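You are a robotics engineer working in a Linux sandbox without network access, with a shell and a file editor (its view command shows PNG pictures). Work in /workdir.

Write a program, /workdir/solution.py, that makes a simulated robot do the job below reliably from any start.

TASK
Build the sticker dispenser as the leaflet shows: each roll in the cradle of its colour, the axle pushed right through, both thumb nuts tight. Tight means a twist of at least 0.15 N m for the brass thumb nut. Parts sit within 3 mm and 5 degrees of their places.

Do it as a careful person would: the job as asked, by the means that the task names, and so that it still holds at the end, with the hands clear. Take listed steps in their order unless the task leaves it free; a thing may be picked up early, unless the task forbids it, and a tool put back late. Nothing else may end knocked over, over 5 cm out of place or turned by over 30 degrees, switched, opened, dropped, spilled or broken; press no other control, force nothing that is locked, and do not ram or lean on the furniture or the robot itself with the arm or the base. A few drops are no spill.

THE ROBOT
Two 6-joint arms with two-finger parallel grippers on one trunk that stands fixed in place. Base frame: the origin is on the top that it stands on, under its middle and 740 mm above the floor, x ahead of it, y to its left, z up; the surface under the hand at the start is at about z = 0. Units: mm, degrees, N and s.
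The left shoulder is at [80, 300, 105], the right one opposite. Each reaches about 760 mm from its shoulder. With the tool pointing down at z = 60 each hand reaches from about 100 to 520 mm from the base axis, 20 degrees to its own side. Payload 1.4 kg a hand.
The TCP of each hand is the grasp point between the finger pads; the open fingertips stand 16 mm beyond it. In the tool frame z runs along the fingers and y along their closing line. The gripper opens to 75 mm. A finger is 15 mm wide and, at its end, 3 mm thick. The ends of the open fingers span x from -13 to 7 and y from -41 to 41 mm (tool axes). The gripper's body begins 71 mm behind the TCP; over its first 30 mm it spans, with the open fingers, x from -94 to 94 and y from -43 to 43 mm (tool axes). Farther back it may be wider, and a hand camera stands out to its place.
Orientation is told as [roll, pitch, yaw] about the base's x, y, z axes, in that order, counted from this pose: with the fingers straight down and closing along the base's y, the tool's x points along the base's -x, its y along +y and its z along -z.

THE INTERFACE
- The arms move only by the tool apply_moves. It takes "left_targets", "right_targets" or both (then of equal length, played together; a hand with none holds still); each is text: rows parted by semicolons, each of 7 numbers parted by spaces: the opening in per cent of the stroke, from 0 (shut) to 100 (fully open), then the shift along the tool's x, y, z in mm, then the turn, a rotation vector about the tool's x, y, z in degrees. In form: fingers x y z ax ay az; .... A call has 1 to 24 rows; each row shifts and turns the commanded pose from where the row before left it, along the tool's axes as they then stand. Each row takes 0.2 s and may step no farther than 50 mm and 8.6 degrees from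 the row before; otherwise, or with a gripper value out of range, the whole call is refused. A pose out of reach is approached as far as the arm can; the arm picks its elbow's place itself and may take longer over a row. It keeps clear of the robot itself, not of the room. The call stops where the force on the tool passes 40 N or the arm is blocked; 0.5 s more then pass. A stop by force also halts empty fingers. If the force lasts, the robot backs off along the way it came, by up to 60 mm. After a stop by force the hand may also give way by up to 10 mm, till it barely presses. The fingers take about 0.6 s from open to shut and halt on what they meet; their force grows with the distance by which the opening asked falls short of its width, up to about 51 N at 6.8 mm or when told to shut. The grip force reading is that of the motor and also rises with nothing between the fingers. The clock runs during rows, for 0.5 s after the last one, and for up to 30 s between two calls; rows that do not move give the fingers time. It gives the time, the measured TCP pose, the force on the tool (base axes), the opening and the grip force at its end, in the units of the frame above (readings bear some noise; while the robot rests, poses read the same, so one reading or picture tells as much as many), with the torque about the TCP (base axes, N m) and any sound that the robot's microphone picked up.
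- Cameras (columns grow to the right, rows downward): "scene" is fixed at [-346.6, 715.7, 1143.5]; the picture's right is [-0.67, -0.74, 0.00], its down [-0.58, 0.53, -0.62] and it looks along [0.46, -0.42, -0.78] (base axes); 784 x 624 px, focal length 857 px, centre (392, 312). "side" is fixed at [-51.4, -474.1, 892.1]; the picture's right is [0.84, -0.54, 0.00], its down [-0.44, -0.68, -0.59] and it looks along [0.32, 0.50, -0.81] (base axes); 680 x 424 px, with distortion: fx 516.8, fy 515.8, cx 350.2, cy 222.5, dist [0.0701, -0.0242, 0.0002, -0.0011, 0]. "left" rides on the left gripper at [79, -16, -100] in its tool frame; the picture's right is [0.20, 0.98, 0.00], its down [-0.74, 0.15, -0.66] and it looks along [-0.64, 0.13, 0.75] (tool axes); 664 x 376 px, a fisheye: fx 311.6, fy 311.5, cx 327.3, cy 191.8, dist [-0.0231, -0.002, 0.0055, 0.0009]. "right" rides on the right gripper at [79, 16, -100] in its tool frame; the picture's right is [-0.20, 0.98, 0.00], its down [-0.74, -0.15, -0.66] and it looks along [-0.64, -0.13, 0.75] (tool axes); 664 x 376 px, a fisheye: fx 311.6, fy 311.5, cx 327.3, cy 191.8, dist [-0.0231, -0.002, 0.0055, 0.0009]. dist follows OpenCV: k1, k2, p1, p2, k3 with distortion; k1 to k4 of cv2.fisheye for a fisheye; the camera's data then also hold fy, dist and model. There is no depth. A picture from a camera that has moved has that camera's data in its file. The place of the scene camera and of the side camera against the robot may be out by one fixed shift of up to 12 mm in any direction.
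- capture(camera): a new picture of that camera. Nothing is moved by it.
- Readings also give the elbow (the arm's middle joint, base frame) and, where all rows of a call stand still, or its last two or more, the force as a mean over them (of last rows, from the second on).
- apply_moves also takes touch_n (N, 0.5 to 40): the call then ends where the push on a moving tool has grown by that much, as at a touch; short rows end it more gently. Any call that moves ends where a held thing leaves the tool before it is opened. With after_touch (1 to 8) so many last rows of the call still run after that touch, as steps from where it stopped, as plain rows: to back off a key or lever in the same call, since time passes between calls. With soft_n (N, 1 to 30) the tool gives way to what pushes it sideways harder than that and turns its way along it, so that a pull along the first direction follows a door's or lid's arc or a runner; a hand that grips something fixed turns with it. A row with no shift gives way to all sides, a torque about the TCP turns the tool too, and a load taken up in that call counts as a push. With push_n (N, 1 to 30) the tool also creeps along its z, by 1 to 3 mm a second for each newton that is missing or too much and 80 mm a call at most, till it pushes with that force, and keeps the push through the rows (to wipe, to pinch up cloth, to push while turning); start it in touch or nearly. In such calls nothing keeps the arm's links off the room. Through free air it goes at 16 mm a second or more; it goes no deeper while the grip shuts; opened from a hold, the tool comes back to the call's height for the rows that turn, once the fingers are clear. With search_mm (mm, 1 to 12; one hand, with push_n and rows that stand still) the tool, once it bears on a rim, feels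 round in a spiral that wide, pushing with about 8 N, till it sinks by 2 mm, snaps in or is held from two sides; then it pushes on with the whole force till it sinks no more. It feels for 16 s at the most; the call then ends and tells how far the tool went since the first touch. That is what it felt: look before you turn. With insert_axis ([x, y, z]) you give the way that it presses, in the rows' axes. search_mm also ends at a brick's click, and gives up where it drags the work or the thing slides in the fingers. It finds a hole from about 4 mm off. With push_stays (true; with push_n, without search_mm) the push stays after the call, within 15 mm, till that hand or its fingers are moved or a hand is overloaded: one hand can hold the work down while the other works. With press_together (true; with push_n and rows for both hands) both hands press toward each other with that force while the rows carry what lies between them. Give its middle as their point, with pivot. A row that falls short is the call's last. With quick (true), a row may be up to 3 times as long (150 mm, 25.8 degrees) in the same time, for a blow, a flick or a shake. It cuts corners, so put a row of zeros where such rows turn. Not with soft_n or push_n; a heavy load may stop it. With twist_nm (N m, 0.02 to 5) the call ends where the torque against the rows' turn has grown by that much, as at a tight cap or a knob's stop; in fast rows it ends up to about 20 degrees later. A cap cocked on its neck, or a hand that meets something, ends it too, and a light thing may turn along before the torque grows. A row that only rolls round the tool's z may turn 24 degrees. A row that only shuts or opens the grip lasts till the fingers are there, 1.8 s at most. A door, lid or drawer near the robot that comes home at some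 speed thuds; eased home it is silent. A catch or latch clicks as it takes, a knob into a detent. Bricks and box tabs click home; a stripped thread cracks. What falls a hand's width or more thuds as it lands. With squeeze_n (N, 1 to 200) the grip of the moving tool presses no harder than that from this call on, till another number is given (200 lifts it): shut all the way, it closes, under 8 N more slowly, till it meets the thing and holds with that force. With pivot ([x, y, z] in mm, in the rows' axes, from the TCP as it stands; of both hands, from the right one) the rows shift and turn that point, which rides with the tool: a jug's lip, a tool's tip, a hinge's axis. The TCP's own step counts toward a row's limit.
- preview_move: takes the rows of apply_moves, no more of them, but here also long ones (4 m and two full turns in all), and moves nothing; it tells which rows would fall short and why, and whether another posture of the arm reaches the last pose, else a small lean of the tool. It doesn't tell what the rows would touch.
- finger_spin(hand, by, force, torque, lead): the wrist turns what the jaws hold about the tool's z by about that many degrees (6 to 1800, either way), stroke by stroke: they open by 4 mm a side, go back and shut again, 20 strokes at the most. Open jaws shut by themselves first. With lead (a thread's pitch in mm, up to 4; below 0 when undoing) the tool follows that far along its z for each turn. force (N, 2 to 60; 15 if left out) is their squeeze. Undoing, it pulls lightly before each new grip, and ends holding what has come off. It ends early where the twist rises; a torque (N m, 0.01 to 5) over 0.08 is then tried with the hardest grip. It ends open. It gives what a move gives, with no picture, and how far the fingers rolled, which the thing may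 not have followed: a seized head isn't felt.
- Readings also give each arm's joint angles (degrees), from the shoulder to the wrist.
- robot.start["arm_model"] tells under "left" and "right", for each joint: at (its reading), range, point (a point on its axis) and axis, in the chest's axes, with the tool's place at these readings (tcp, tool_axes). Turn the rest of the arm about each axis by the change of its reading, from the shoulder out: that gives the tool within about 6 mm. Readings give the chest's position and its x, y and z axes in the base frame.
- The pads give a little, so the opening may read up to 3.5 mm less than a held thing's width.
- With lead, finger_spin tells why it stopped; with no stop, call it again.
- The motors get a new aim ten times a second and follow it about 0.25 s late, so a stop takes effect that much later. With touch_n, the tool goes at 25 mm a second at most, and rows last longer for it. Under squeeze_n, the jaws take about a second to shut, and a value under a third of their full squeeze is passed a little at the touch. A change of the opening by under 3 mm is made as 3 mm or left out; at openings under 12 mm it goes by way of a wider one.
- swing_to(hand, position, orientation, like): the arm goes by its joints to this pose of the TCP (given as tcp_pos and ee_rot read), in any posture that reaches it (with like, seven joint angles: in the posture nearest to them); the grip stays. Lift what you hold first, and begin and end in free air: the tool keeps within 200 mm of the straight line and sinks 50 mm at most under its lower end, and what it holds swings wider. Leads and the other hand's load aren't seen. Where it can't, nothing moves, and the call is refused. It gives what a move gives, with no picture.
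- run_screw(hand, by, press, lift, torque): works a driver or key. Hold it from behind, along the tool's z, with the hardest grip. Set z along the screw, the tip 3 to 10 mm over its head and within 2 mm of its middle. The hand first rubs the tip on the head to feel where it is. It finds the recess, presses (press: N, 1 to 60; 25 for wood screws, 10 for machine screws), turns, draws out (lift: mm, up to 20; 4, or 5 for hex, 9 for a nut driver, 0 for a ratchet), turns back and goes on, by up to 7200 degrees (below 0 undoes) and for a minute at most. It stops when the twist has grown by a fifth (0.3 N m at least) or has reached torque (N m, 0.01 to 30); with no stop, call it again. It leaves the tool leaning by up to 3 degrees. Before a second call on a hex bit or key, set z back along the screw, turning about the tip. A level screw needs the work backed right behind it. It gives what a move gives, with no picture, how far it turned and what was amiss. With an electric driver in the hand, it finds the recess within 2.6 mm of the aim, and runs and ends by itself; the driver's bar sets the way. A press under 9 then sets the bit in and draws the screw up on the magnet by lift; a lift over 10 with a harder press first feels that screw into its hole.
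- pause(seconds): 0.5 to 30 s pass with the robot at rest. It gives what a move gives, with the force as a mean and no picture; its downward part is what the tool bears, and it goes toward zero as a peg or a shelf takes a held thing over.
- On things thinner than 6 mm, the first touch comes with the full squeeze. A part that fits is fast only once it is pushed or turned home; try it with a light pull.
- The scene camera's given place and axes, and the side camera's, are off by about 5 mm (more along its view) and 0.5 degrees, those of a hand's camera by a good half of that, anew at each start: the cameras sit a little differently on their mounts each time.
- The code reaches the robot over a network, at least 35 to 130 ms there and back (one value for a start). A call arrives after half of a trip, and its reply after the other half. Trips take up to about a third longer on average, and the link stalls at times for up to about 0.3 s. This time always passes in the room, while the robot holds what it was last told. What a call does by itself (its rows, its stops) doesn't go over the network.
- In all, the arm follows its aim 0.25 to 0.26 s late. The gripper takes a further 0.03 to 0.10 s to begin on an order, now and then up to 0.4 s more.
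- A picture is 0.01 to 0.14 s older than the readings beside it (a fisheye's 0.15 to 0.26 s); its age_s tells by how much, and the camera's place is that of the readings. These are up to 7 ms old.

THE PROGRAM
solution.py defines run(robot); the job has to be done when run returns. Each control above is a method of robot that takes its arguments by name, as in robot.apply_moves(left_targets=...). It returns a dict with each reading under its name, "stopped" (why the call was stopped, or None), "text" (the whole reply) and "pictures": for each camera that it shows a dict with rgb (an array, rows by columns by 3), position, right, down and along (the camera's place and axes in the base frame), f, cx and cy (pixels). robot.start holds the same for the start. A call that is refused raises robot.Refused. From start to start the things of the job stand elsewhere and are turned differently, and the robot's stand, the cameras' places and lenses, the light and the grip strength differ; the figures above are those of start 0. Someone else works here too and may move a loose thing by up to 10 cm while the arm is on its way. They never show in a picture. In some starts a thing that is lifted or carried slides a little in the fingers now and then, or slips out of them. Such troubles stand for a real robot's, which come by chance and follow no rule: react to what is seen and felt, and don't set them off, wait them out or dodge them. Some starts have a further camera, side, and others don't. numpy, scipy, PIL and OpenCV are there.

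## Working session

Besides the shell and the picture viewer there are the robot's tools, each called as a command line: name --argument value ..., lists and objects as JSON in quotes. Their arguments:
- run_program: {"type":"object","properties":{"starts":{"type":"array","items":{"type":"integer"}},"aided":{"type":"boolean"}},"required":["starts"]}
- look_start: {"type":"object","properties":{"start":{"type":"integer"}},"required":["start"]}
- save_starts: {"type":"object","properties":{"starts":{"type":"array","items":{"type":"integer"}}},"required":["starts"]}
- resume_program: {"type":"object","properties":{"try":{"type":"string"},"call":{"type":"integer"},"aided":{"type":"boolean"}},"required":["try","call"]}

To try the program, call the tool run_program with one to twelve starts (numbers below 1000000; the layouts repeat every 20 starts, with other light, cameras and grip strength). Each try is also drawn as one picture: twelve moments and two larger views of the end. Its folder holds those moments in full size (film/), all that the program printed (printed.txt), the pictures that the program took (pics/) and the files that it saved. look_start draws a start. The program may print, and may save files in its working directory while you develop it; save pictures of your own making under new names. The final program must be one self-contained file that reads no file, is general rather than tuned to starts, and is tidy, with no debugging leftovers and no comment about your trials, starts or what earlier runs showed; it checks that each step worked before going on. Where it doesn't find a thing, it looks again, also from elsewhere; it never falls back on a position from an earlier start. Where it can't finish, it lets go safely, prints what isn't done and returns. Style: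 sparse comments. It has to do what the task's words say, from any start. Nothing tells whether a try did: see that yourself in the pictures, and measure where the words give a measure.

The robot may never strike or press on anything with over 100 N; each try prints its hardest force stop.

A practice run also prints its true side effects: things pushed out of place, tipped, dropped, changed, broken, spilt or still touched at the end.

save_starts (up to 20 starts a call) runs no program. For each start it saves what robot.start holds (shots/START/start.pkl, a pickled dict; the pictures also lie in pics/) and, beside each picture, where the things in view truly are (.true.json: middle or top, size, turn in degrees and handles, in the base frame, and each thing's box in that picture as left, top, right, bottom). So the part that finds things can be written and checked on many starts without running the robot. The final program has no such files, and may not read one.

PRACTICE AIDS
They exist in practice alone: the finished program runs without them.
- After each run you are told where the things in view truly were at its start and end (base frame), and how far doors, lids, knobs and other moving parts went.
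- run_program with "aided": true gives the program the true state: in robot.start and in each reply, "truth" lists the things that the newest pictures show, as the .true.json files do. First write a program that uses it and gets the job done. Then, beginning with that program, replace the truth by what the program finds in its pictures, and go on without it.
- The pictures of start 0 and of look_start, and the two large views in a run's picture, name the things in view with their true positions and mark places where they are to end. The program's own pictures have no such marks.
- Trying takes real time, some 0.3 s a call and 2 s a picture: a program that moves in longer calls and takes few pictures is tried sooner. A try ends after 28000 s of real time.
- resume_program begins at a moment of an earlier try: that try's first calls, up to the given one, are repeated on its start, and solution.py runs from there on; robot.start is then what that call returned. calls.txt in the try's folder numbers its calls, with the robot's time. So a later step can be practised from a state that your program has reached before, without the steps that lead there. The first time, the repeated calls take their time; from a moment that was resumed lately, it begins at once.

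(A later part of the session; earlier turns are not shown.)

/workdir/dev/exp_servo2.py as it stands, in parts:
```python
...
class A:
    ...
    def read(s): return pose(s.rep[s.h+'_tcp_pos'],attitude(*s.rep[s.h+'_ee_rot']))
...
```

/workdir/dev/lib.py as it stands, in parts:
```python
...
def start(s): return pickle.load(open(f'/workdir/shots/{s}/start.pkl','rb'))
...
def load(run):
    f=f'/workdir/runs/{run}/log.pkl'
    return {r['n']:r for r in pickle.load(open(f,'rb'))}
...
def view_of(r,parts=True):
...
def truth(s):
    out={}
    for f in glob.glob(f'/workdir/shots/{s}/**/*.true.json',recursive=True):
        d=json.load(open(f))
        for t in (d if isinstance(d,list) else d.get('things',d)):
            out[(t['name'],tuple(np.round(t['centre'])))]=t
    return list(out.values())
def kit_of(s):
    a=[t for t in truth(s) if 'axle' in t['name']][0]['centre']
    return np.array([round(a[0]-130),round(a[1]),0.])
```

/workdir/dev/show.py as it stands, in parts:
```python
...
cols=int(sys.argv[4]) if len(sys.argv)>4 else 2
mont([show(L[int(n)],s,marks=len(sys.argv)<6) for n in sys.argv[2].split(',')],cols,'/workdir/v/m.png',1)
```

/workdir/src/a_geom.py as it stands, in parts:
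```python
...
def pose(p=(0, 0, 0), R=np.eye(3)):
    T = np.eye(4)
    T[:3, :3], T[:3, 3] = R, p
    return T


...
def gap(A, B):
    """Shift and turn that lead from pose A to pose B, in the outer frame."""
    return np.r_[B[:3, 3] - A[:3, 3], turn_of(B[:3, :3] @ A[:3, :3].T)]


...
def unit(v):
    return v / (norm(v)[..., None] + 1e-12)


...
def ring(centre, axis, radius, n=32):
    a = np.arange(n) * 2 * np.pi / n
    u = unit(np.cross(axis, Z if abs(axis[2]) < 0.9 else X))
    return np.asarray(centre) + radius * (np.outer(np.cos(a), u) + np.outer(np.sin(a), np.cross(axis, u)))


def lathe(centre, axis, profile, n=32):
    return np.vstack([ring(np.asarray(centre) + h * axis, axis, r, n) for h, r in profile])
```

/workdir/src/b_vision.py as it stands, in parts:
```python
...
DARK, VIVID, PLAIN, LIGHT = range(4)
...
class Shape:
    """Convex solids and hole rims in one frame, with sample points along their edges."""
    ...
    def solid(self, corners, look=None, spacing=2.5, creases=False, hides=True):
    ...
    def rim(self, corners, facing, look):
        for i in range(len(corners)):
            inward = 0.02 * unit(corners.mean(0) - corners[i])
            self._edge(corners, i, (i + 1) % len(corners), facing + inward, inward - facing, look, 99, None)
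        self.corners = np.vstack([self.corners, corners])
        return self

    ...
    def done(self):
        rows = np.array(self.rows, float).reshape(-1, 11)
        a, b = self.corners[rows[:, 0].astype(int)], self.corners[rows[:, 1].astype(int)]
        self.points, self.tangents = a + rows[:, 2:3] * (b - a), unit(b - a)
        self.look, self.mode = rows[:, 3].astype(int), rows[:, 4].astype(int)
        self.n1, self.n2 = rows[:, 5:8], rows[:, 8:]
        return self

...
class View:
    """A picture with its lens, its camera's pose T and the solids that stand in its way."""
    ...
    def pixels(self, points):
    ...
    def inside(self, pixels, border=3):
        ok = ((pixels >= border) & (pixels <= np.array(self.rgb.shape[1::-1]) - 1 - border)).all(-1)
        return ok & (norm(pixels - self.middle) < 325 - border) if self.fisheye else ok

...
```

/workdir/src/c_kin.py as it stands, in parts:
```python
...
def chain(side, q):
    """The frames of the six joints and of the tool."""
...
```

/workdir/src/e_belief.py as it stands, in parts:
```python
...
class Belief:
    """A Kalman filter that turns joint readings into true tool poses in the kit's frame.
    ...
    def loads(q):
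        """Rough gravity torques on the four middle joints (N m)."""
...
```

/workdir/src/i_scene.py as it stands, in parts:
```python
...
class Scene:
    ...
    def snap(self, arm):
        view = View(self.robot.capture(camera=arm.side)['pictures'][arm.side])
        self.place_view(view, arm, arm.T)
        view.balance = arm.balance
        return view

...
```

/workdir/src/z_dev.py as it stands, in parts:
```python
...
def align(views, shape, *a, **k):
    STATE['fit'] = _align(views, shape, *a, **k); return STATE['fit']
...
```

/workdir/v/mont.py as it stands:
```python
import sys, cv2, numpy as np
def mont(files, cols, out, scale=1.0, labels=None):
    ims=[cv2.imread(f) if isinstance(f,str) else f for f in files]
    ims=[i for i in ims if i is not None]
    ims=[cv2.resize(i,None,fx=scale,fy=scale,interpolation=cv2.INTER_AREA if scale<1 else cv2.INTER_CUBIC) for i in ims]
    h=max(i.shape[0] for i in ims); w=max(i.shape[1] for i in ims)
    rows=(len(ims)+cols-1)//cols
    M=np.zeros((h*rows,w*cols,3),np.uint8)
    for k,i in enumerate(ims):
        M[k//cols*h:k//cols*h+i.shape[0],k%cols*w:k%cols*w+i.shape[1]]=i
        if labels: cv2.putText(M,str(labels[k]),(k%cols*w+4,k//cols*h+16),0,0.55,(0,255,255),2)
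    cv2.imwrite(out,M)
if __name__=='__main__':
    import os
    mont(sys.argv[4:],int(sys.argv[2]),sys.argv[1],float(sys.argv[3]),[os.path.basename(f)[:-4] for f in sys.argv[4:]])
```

```bash
cd /workdir && for s in 18 1 2; do echo == $s; awk '/PLAN thumb/{f=1} f' runs/013_start$s/printed.txt | grep -A3 "spin (" | grep -v "pic \|^--" | cut -c1-400| sed 's/(1080,) {[^}]*}//; s/"[a-z]* joints allow a turn about the tool.s z of//' ; done; sed -n '/PLAN thumb nut 1 left/,$p' runs/013_start18/printed.txt | grep "pic " | cut -c1-30 | tr '\n' ' '
```

```text
== 18
    spin  the arm has no room for the strokes | ['time_s: 247.7', 'head pan, tilt: [-0.3, 54.7]', 'fingers rolled: 63.0', 'strokes: 4', 'stopped: the arm has no room for the strokes'] [-69.53 112.35  59.85] 21.2 [0.05, 0.12, 0.25]
  refit thumb nut 1 ok 0.55 n44 [-62.3 114.   54.8] off 6.4 mm 0.3 deg
    REPLY the arm has no room for the strokes ['head pan, tilt: [-0.3, 54.7]', 'fingers rolled: 3.0', 'strokes: 3', 'stopped: the arm has no room for the strokes']
    spin  the arm has no room for the strokes | ['time_s: 270.1', 'head pan, tilt: [-0.3, 54.7]', 'fingers rolled: 3.0', 'strokes: 3', 'stopped: the arm has no room for the strokes'] [-70.51 111.89  59.49] 20.6 [0.01, 0.13, 0.23]
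  refit thumb nut 1 ok 0.62 n55 [-62.1 113.9  54.9] off 6.5 mm 0.5 deg
    REPLY the grip shut on nothing ['head pan, tilt: [-0.3, 54.7]', 'fingers rolled: 1.0', 'strokes: 1', 'stopped: the grip shut on nothing']
    spin  the grip shut on nothing | ['time_s: 300.5', 'head pan, tilt: [-0.3, 54.7]', 'fingers rolled: 1.0', 'strokes: 1', 'stopped: the grip shut on nothing'] [-79.51 113.32  57.4 ] 0.2 [0.05, 0.04, 0.03]
  refit thumb nut 1 ok 0.68 n61 [-62.  113.9  54.9] off 6.5 mm 0.2 deg
    REPLY the jaws are shut, and hold nothing ['head pan, tilt: [-0.3, 54.7]', 'fingers rolled: 0.0', 'strokes: 0', 'stopped: the jaws are shut, and hold nothing']
    spin  the jaws are shut, and hold nothing | ['time_s: 302.8', 'head pan, tilt: [-0.3, 54.7]', 'fingers rolled: 0.0', 'strokes: 0', 'stopped: the jaws are shut, and hold nothing'] [-79.87 113.    57.4 ] 0.2 [0.06, 0.06, 0.03]
  refit thumb nut 1 ok 0.67 n61 [-62.  113.8  54.9] off 6.5 mm 0.4 deg
    REPLY None ['head pan, tilt: [-0.3, 54.7]']
    spin  the arm has no room for the strokes | ['time_s: 363.7', 'head pan, tilt: [-0.3, 54.7]', 'fingers rolled: 143.0', 'strokes: 5', 'stopped: the arm has no room for the strokes'] [ -61.69 -116.34   62.17] 21.2 [-0.09, 0.0, 0.09]
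  refit thumb nut 2 ok 0.69 n42 [ -62.2 -114.4   53.9] off 5.5 mm 0.4 deg
    REPLY None ['head pan, tilt: [-0.3, 54.7]', 'fingers rolled: 3.0', 'strokes: 3']
    spin  None | ['time_s: 422.9', 'head pan, tilt: [-0.3, 54.7]', 'fingers rolled: 3.0', 'strokes: 3'] [ -61.9  -121.17   74.73] 75.0 [-0.01, 0.0, -0.01]
  refit thumb nut 2 ok 0.73 n69 [ -62.2 -114.2   54.1] off 5.7 mm 0.4 deg
    REPLY the grip shut on nothing ['head pan, tilt: [-0.3, 54.7]', 'fingers rolled: 0.0', 'strokes: 0', 'stopped: the grip shut on nothing']
    spin  the grip shut on nothing | ['time_s: 443.1', 'head pan, tilt: [-0.3, 54.7]', 'fingers rolled: 0.0', 'strokes: 0', 'stopped: the grip shut on nothing'] [ -59.96 -131.03   70.05] 0.0 [-0.03, 0.04, 0.04]
  refit thumb nut 2 ok 0.72 n65 [ -62.  -113.9   54.3] off 5.9 mm 0.4 deg
    REPLY the jaws are shut, and hold nothing ['head pan, tilt: [-0.3, 54.7]', 'fingers rolled: 0.0', 'strokes: 0', 'stopped: the jaws are shut, and hold nothing']
    spin  the jaws are shut, and hold nothing | ['time_s: 445.4', 'head pan, tilt: [-0.3, 54.7]', 'fingers rolled: 0.0', 'strokes: 0', 'stopped: the jaws are shut, and hold nothing'] [ -59.64 -131.68   70.03] 0.0 [-0.04, 0.0, 0.0]
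  refit thumb nut 2 ok 0.75 n67 [ -62.  -113.9   54.4] off 6.0 mm 0.5 deg
    REPLY None ['head pan, tilt: [-0.3, 54.7]']
== 1
    spin  the arm has no room for the strokes | ['time_s: 242.3', 'fingers rolled: 63.0', 'strokes: 4', 'stopped: the arm has no room for the strokes'] [-65.71 111.88  63.38] 20.7 [0.12, 0.13, -0.02]
  refit thumb nut 1 ok 0.56 n41 [-61.8 113.9  55. ] off 6.6 mm 0.4 deg
    REPLY None ['fingers rolled: 2.0', 'strokes: 2']
    spin  None | ['time_s: 301.6', 'fingers rolled: 2.0', 'strokes: 2'] [-66.04 111.11  61.3 ] 75.0 [0.07, 0.06, 0.1]
  refit thumb nut 1 ok 0.60 n56 [-61.8 114.   55. ] off 6.6 mm 0.3 deg
    REPLY the grip shut on nothing ['fingers rolled: 2.0', 'strokes: 2', 'stopped: the grip shut on nothing']
    spin  the grip shut on nothing | ['time_s: 343.1', 'fingers rolled: 2.0', 'strokes: 2', 'stopped: the grip shut on nothing'] [-76.27 103.92  59.22] 0.0 [-0.01, 0.1, 0.06]
  refit thumb nut 1 ok 0.64 n58 [-61.9 113.9  55. ] off 6.6 mm 0.3 deg
    REPLY the jaws are shut, and hold nothing ['fingers rolled: 0.0', 'strokes: 0', 'stopped: the jaws are shut, and hold nothing']
    spin  the jaws are shut, and hold nothing | ['time_s: 345.4', 'fingers rolled: 0.0', 'strokes: 0', 'stopped: the jaws are shut, and hold nothing'] [-76.55 103.6   59.28] 0.0 [0.04, 0.1, 0.05]
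  refit thumb nut 1 ok 0.67 n60 [-61.8 114.   55. ] off 6.6 mm 0.5 deg
    line err [-0.5  0.9 -1.7 -0.1 -0.   0. ] F [-0.3, -0.3, -3.1]
    spin  None | ['time_s: 459.4', 'fingers rolled: 123.0', 'strokes: 5'] [ -59.69 -116.24   49.85] 75.0 [-0.1, 0.04, 0.0]
  refit thumb nut 2 ok 0.81 n75 [ -62.  -113.9   54.5] off 6.1 mm 0.2 deg
    REPLY the arm has no room for the strokes ['fingers rolled: 3.0', 'strokes: 3', 'stopped: the arm has no room for the strokes']
    spin  the arm has no room for the strokes | ['time_s: 489.1', 'fingers rolled: 3.0', 'strokes: 3', 'stopped: the arm has no room for the strokes'] [ -60.63 -116.55   46.46] 26.4 [-0.03, 0.04, -0.03]
  refit thumb nut 2 ok 0.68 n64 [ -62.3 -113.6   54.5] off 6.1 mm 0.4 deg
    REPLY the grip shut on nothing ['fingers rolled: 2.0', 'strokes: 2', 'stopped: the grip shut on nothing']
    spin  the grip shut on nothing | ['time_s: 525.4', 'fingers rolled: 2.0', 'strokes: 2', 'stopped: the grip shut on nothing'] [ -51.09 -133.64   38.16] 0.0 [-0.09, -0.07, 0.02]
  refit thumb nut 2 ok 0.61 n58 [ -62.2 -113.8   54.7] off 6.3 mm 0.3 deg
    REPLY the jaws are shut, and hold nothing ['fingers rolled: 0.0', 'strokes: 0', 'stopped: the jaws are shut, and hold nothing']
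    spin  the jaws are shut, and hold nothing | ['time_s: 527.6', 'fingers rolled: 0.0', 'strokes: 0', 'stopped: the jaws are shut, and hold nothing'] [ -50.35 -134.54   38.66] 0.0 [-0.08, -0.07, 0.05]
  refit thumb nut 2 ok 0.61 n58 [ -62.2 -113.8   54.8] off 6.4 mm 0.2 deg
    line err [-0.8 -1.8 -1.9  0.1  0.1  0.1] F [0.6, -0.8, -2.8]
== 2
    spin  None | ['time_s: 307.1', 'fingers rolled: 91.0', 'strokes: 4'] [-67.02 114.69  60.02] 75.0 [0.05, -0.01, 0.04]
  refit thumb nut 1 ok 0.66 n63 [-62. 114.  55.] off 6.6 mm 0.2 deg
    REPLY the arm has no room for the strokes ['fingers rolled: 3.0', 'strokes: 3', 'stopped: the arm has no room for the strokes']
    spin  the arm has no room for the strokes | ['time_s: 333.3', 'fingers rolled: 3.0', 'strokes: 3', 'stopped: the arm has no room for the strokes'] [-69.21 111.94  60.33] 20.1 [-0.16, 0.01, 0.05]
  refit thumb nut 1 ok 0.46 n37 [-62.1 114.   54.9] off 6.5 mm 0.5 deg
    REPLY the arm has no room for the strokes ['fingers rolled: 3.0', 'strokes: 3', 'stopped: the arm has no room for the strokes']
    spin  the arm has no room for the strokes | ['time_s: 355.9', 'fingers rolled: 3.0', 'strokes: 3', 'stopped: the arm has no room for the strokes'] [-72.41 110.97  60.47] 20.1 [-0.1, 0.08, 0.04]
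  refit thumb nut 1 ok 0.54 n49 [-62.2 113.8  54.7] off 6.3 mm 0.4 deg
    REPLY the grip shut on nothing ['fingers rolled: 0.0', 'strokes: 0', 'stopped: the grip shut on nothing']
    spin  the grip shut on nothing | ['time_s: 371.1', 'fingers rolled: 0.0', 'strokes: 0', 'stopped: the grip shut on nothing'] [-78.68 112.45  57.97] 0.0 [0.05, 0.01, 0.05]
  refit thumb nut 1 ok 0.60 n54 [-62.  114.   54.8] off 6.4 mm 0.4 deg
    line err [-0.2 -1.3  0.5 -0.2 -0.  -0.2] F [0.6, 1.0, -1.6]
    spin  None | ['time_s: 488.8', 'fingers rolled: 102.0', 'strokes: 5'] [ -61.29 -116.15   49.72] 74.7 [0.02, 0.02, 0.29]
  refit thumb nut 2 ok 0.73 n68 [ -62.  -114.1   54.4] off 6.0 mm 0.1 deg
    REPLY the arm has no room for the strokes ['fingers rolled: 3.0', 'strokes: 3', 'stopped: the arm has no room for the strokes']
    spin  the arm has no room for the strokes | ['time_s: 515.2', 'fingers rolled: 3.0', 'strokes: 3', 'stopped: the arm has no room for the strokes'] [ -61.16 -118.43   47.11] 21.4 [-0.15, -0.02, 0.25]
  refit thumb nut 2 ok 0.61 n47 [ -62.  -114.    54.6] off 6.2 mm 0.3 deg
    REPLY the arm has no room for the strokes ['fingers rolled: 3.0', 'strokes: 3', 'stopped: the arm has no room for the strokes']
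    spin  the arm has no room for the strokes | ['time_s: 538.1', 'fingers rolled: 3.0', 'strokes: 3', 'stopped: the arm has no room for the strokes'] [ -61.54 -119.07   45.22] 21.1 [-0.04, -0.07, 0.27]
  refit thumb nut 2 ok 0.58 n45 [ -61.9 -114.1   54.6] off 6.2 mm 0.6 deg
    REPLY the arm has no room for the strokes ['fingers rolled: 3.0', 'strokes: 3', 'stopped: the arm has no room for the strokes']
    spin  the arm has no room for the strokes | ['time_s: 562.2', 'fingers rolled: 3.0', 'strokes: 3', 'stopped: the arm has no room for the strokes'] [ -61.71 -118.31   43.49] 21.1 [-0.01, -0.08, 0.2]
  refit thumb nut 2 ok 0.59 n46 [ -61.9 -114.1   54.7] off 6.3 mm 0.7 deg
    line err [-2.6 -1.4  3.4  0.1 -0.3 -0.3] F [0.0, -0.8, -1.8]
[183] pic 34 left kit 0.80/493 [195] pic 35 left kit 0.78/455 [205] pic 36 left kit 0.79/421 [211] pic 37 left kit 0.74/379 [217] pic 38 left kit 0.74/384 [220] pic 39 left kit 0.75/376 [248] pic 40 left kit 0.89/354 [270] pic 41 left kit 0.87/340 [300] pic 42 left kit 0.86/279 [303] pic 43 left kit 0.85/279 [305] pic 44 left kit 0.88/480 [315] pic 45 right kit 0.72/66 [327] pic 46 right kit 0.73/36 [334] pic 47 right kit 0.66/29 [336] pic 48 right kit 0.68/28 [364] pic 49 right kit 0.92/31 [423] pic 50 right kit 0.91/29 [443] pic 51 right kit 0.89/33 [445] pic 52 right kit 0.89/33 [448] pic 53 right kit 0.90/45 
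```

```bash
cd /workdir && cat > dev/t5.py <<'E'
exec(open('/workdir/dev/lib.py').read())
for run,ns in (('010_start1',range(46,54)),('010_start1',range(69,73)),('013_start1',range(7,16))):
    L=load(run)
    for n in ns:
        r=L[n]; print(run,n,r['side'],r['q'],r['tool'][:3,3],chain(r['side'],r['q'])[-1][:3,3])
E
python dev/t5.py; tail -3 runs/010_start1/printed.txt | cut -c1-200; grep -n "REPLY" runs/010_start1/printed.txt | cut -c1-300 | head; sed -n 25,52p runs/013_start1/printed.txt | cut -c1-140
```

```text
010_start1 46 right [ 14.79  14.36 101.23  35.65 -10.3  -17.52] [ 130.29 -293.35   78.09] [ 461.7 -211.2   78.5]
010_start1 47 right [57.31 51.06 35.66 68.28 14.37 27.47] [  1.7   76.61 104.65] [329.5 159.9 110.7]
010_start1 48 right [57.86 57.98 21.3  77.27 12.93 27.69] [  2.14  78.85 109.65] [329.1 160.9 113.2]
010_start1 49 right [58.12 61.91 16.5  81.04 12.51 27.54] [-2.65 75.77 93.35] [325.6 157.6  98.2]
010_start1 50 right [58.19 61.5  19.06 79.93 12.51 27.67] [-3.73 74.21 83.39] [324.4 156.8  90.4]
010_start1 51 right [58.11 61.33 18.51 79.97 12.55 27.61] [-3.   75.52 88.83] [325.5 157.5  94.5]
010_start1 52 right [58.19 53.32 41.36 63.38 12.51 27.64] [ 0.24 79.48 59.33] [328.1 162.8  64.6]
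010_start1 53 right [57.1  52.45 36.65 71.03 12.89 28.71] [-1.91 62.73 84.68] [328.  144.6  90.1]
010_start1 69 right [-1.97 21.26 89.8  50.21 -0.17  2.44] [ 130.17 -397.76   78.09] [ 461.1 -316.2   77.3]
010_start1 70 right [55.17 45.4  42.24 76.44  9.95 31.81] [  1.57  15.48 113.49] [329.7  97.9 117.6]
010_start1 71 right [55.07 42.86 50.81 70.19 10.36 31.86] [-0.54 14.64 95.7 ] [328.6  96.9 100.1]
010_start1 72 right [55.17 38.13 61.45 58.28 12.09 31.52] [-0.07 28.22 90.61] [330.2 109.9  93.3]
013_start1 7 right [ 14.38  15.1  100.31  36.75  -9.17 -17.32] [ 129.39 -291.12   76.53] [ 461.4 -211.1   76.9]
013_start1 8 right [57.41 51.85 32.5  70.94 14.67 27.71] [ -1.09  75.94 111.98] [326.9 159.  117.6]
013_start1 9 right [57.32 49.99 39.46 64.74 15.04 27.34] [ 0.26 81.37 98.37] [329.4 163.8 104.1]
013_start1 10 right [57.37 49.75 39.36 65.07 15.02 27.3 ] [ -0.16  80.69 100.66] [328.5 163.1 106.4]
013_start1 11 right [57.5  47.65 53.36 52.66 14.93 27.5 ] [ 1.18 82.94 56.61] [329.8 166.6  62.6]
013_start1 12 right [56.15 44.05 52.99 58.14 15.52 28.79] [-1.13 63.26 84.56] [329.5 145.1  90.3]
013_start1 13 right [-2.41 20.24 89.73 50.11  0.16  2.64] [ 131.11 -397.7    85.26] [ 462.2 -318.5   84.5]
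013_start1 14 right [54.84 43.34 44.19 74.1  10.99 31.64] [  2.7   18.62 122.11] [331.3 100.9 126.4]
013_start1 15 right [54.79 42.74 48.94 71.06 11.04 31.91] [  0.48  17.36 105.24] [330.5  98.9 109.8]
kit [326.12  80.18   0.  ] lags [array([0.19, 0.65, 0.62, 0.41, 0.32, 0.35]), array([0.18, 1.1 , 1.1 , 1.1 , 0.26, 0.29])]
real 857s cpu 36s pics 118
                                                                                                                                                                                                        
PLAN purple roll right cost 2.0 final w 55 z [ 0.49 -0.03 -0.87] [ 0.    0.5  -0.87] 0.1s
  [41] travel right [ 14.  15. 100.  36.  -9. -17.] err [-1.   0.8 -0.   0.   0.2  0.2]
[41] pic 7 right kit 0.93/170 [-1.    0.65  0.65  0.13  0.06  0.05] 
  refit purple roll ok 0.77 n83 [ 151.  -292.7   40.2] off 404.8 mm 87.2 deg
    line err [-1.5 -0.4 -0.6 -0.1  0.5 -0.1] F [-0.9, 0.6, 1.7]
    opening 0 -> 54.9 23.9
    line err [-1.7 -0.8 -5.1 -0.4  0.9  0.1] F [0.2, 0.9, -3.5]
  [53] travel right [57. 52. 32. 70. 15. 27.] err [-3.  -3.3 -1.8 -0.9  0.6  0.3]
[53] pic 8 right kit 0.78/429 [ 1.86 -1.6  -1.36 -0.33 -0.16 -0.19] 
  held purple roll 0.69/58 v1 at [-1.3 -5.6 55.9 -1.4  0.   0. ] hold [-1.5  0.2 -0.7]
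    line err [-1.1 -2.4 -7.9 -1.2  0.6  0.1] F [2.8, 4.9, -0.5]
    line err [ 0.7  1.3  0.3  0.2 -0.1 -0. ] F [9.9, 13.2, 3.8]
    shake [ 0.7  1.3  0.3  0.2 -0.1 -0. ] -> [-1.7 -0.4 -2.9 -0.4  0.1  0.1]
    shake [-1.7 -0.4 -2.9 -0.4  0.1  0.1] -> [-0.4 -0.8 -2.9 -0.5  0.2  0.1]
    shake [-0.4 -0.8 -2.9 -0.5  0.2  0.1] -> [ 0.3 -0.5 -3.5 -0.3  0.3 -0.1]
[65] pic 9 right kit 0.79/440 [-0.23  0.3  -0.18 -0.01 -0.03  0.08] 
  held purple roll 0.68/58 v1 at [-0.  -0.3 42.4 -0.2  0.  -0.1] hold [-1.5  0.3 -0.9]
    line err [-1.  -1.  -1.3 -0.2  0.3 -0.1] F [-2.4, -3.0, -3.0]
[66] pic 10 right kit 0.78/432 [ 0.49  0.02 -0.07  0.01 -0.01 -0.  ] 
  held purple roll 0.70/59 v1 at [-0.5 -1.1 44.7 -0.1  0.  -0.2] hold [-1.4  0.3 -1. ]
    line err [ 0.9  1.5  4.4  0.2 -0.1  0.1] F [7.3, 9.1, 3.1]
[70] pic 11 right kit 0.72/370 [-0.01 -0.29 -0.2  -0.05  0.02 -0.01] 
  held purple roll 0.53/45 v1 at [ 0.7  1.1  0.6  0.  -0.  -0. ] hold [-1.3  0.4 -0.9]
    opening 64 -> 63.9 0.0
    line err [-1.1 -0.6 -6.1 -0.9  0.5  0.1] F [-0.6, 1.2, -2.4]
[74] pic 12 right kit 0.77/412 [-1.66  1.02 -0.41 -0.08 -0.04  0.22] 
  refit purple roll ok 0.66 n71 [ 0.8 83.5 58.6] off 1.6 mm 1.0 deg
PLAN green roll right cost 0.9 final w 55 z [ 0.33  0.01 -0.94] [ 0.    0.34 -0.94] 0.1s
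```

```bash
cd /workdir && cat > dev/fitlag.py <<'E'
exec(open('/workdir/dev/lib.py').read())
from scipy.optimize import least_squares
def jac(side,q):
    T=chain(side,q)[-1]; return np.array([gap(T,chain(side,q+.01*e)[-1])/.01 for e in np.eye(6)]).T
W=np.array([1,1,1,4,4,4.])
groups={}
for run in sys.argv[1:]:
    for c in pickle.load(open(f'/workdir/runs/{run}/calls.pkl','rb')):
        if c['by'] in('follow','shake') and abs(c['gap'][:3]).max()<20 and c['q'][2]>40:
            groups.setdefault((run,c['side']),[]).append(c)
def design(c):
    J=jac(c['side'],c['q'])*W[:,None]; h=c['heading']*(c['by']=='follow'); L=Belief.loads(c['q'])
    cols=[-J[:,j]*h[j] for j in range(6)]+[-J[:,1]*h[1]*abs(L[0]),J[:,0],J[:,1],J[:,2],J[:,3],J[:,4],J[:,5],J[:,1]*L[0],J[:,1]*bool(c['part'])]
    return np.array(cols).T,c['gap']*W
print('lag x6, lag2/load, offs x6, off2/load, off2/part')
allc=sum(groups.values(),[])
for k,cs in [*groups.items(),('all',allc)]:
    A,b=map(np.concatenate,zip(*map(design,cs)))
    r=least_squares(lambda x:np.r_[A@x-b,0.5*x[6:]],np.zeros(A.shape[1]),loss='soft_l1',f_scale=1)
    res=(A@r.x-b).reshape(-1,6)/W
    print(k,len(cs),r.x,'mad',np.median(abs(res),0)*1.48)
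E
python dev/fitlag.py 013_start1 013_start2 013_start18
```

```text
lag x6, lag2/load, offs x6, off2/load, off2/part
('013_start1', 'right') 48 [ 0.23  0.55  0.53  0.35  0.26  0.33  0.06  0.    0.07  0.1  -0.04  0.12 -0.08  0.05  0.05] mad [0.9  1.35 1.43 0.2  0.23 0.13]
('013_start1', 'left') 30 [ 0.26  0.5   0.54  0.34  0.25  0.46  0.05  0.02  0.05  0.01  0.03 -0.03 -0.04  0.02  0.21] mad [0.86 0.65 1.06 0.15 0.26 0.15]
('013_start2', 'right') 45 [ 0.27  0.38  0.59  0.43  0.41  0.39  0.1  -0.03  0.15 -0.24  0.26 -0.15  0.06  0.03  0.2 ] mad [0.82 1.17 1.37 0.45 0.25 0.15]
('013_start2', 'left') 36 [ 0.15  0.73  0.52  0.32  0.33  0.41 -0.08 -0.04 -0.2   0.45 -0.22  0.04  0.09  0.04  0.18] mad [0.72 0.91 0.74 0.16 0.15 0.1 ]
('013_start18', 'right') 47 [ 0.19  0.54  0.54  0.38  0.32  0.28  0.06 -0.03  0.06 -0.03  0.02 -0.09 -0.03  0.05  0.11] mad [1.12 0.68 1.16 0.22 0.21 0.11]
('013_start18', 'left') 35 [ 0.19  0.72  0.39  0.3   0.27  0.42  0.01  0.03 -0.04 -0.02  0.08 -0.1  -0.06  0.03  0.27] mad [0.4  0.58 0.99 0.1  0.2  0.12]
all 241 [ 0.22  0.51  0.54  0.37  0.34  0.37  0.06 -0.01  0.01  0.06  0.01 -0.03  0.    0.04  0.16] mad [0.93 0.87 1.27 0.19 0.22 0.15]
```

```bash
cd /workdir && export OMP_NUM_THREADS=1 && cat > dev/t5.py <<'E'
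exec(open('/workdir/dev/lib.py').read())
def mk(r,h,core):
    roll = Shape().solid(lathe((0, 0, 0), Y, [(-h, r), (h, r)], 48), PLAIN, 3, True)
    for s in (1, -1):
        roll.rim(ring((0, h * s, 0), Y, core, 20), s * Y, PLAIN)
    return roll.done()
cases=[]
for run in ('010_start1','010_start4','010_start16','013_start1','013_start2','013_start18'):
    s=int(run.split('start')[1]); K=kit_of(s); L=load(run); seen=set()
    for n,r in L.items():
        for name,k,T in r['fits']:
            if k=='Roll' and name not in seen:
                seen.add(name)
                t=[t for t in truth(s) if t['name'].startswith(name.split()[0])][0]
                v=view_of(r); v.blockers=[b for b in v.blockers if b[0] is not v.items[name][0]]
                cases.append((v,T,np.array(t['centre'])-K))
print(len(cases), t)
for r,h,core in [(27.5,11,12.5),(27.8,11,12.5),(27.8,11.3,12.5),(27.5,11.3,12.5),(27.8,10.8,12.5),(28,11,12.5),(27.8,11,12.8),(27.8,11,12.2)]:
    sh=mk(r,h,core); out=[]
    for v,T,c in cases:
        f=align([v],sh,T,(5,5,5,4,4,4),pose(T[:3,3]),(3,2,2)); e=f.T[:3,3]-c; d=unit(v.T[:3,3]-c)
        out.append([e@d,*e,f.share])
    print(r,h,core,np.mean(out,0),np.std(out,0))
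E
python dev/t5.py
```

```text
16 {'name': 'green sticker roll', 'centre': [437.0, -379.0, 40.0], 'size': [22.0, 55.0, 55.0], 'yaw': -57.0, 'tilt': 0, 'foot_top_z': [12.0, 67.0]}
27.5 11 12.5 [ 1.65 -0.85  0.36  0.89  0.79] [0.69 0.68 1.02 0.44 0.06]
27.8 11 12.5 [ 0.26 -0.27  0.1  -0.05  0.78] [0.66 0.38 0.46 0.47 0.06]
27.8 11.3 12.5 [-0.46  0.05 -0.07 -0.45  0.78] [0.69 0.31 0.49 0.51 0.06]
27.5 11.3 12.5 [ 0.97 -0.54  0.2   0.52  0.78] [0.71 0.47 0.72 0.46 0.06]
27.8 10.8 12.5 [ 0.78 -0.49  0.22  0.24  0.77] [0.67 0.49 0.67 0.47 0.06]
28 11 12.5 [-0.66  0.12 -0.06 -0.68  0.76] [0.65 0.38 0.41 0.5  0.07]
27.8 11 12.8 [ 0.29 -0.29  0.13 -0.04  0.8 ] [0.65 0.36 0.46 0.48 0.06]
27.8 11 12.2 [ 0.24 -0.27  0.09 -0.07  0.71] [0.66 0.38 0.46 0.47 0.04]
```

```bash
cd /workdir && ls runs/010_start4/film; python - <<'E'
exec(open('/workdir/dev/lib.py').read())
ims=[]
for s in (4,16):
    st=start(s); K=kit_of(s)
    for cam in ('scene','side'):
        if cam in st['pictures']:
            v=View(st['pictures'][cam]); v.T=pose(-K)@v.T
            im=np.ascontiguousarray(st['pictures'][cam]['rgb'][...,::-1])
            for x in range(-400,601,100):
                for y in range(-900,701,100):
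                    u=v.pixels(np.array([x,y,0.]))
                    if v.inside(u):
                        cv2.circle(im,tuple(u.round().astype(int)),2,(0,0,255),-1)
                        if x%200==0 and y%200==0: cv2.putText(im,f'{x//100},{y//100}',tuple(u.round().astype(int)+3),0,.4,(255,0,0))
            ims.append(im)
mont(ims[:4],2,'/workdir/v/m.png',1)
E
```

```text
00_0s.png
01_50s.png
02_88s.png
03_115s.png
04_164s.png
05_233s.png
06_331s.png
07_463s.png
08_656s.png
09_769s.png
10_912s.png
11_1045s.png
```

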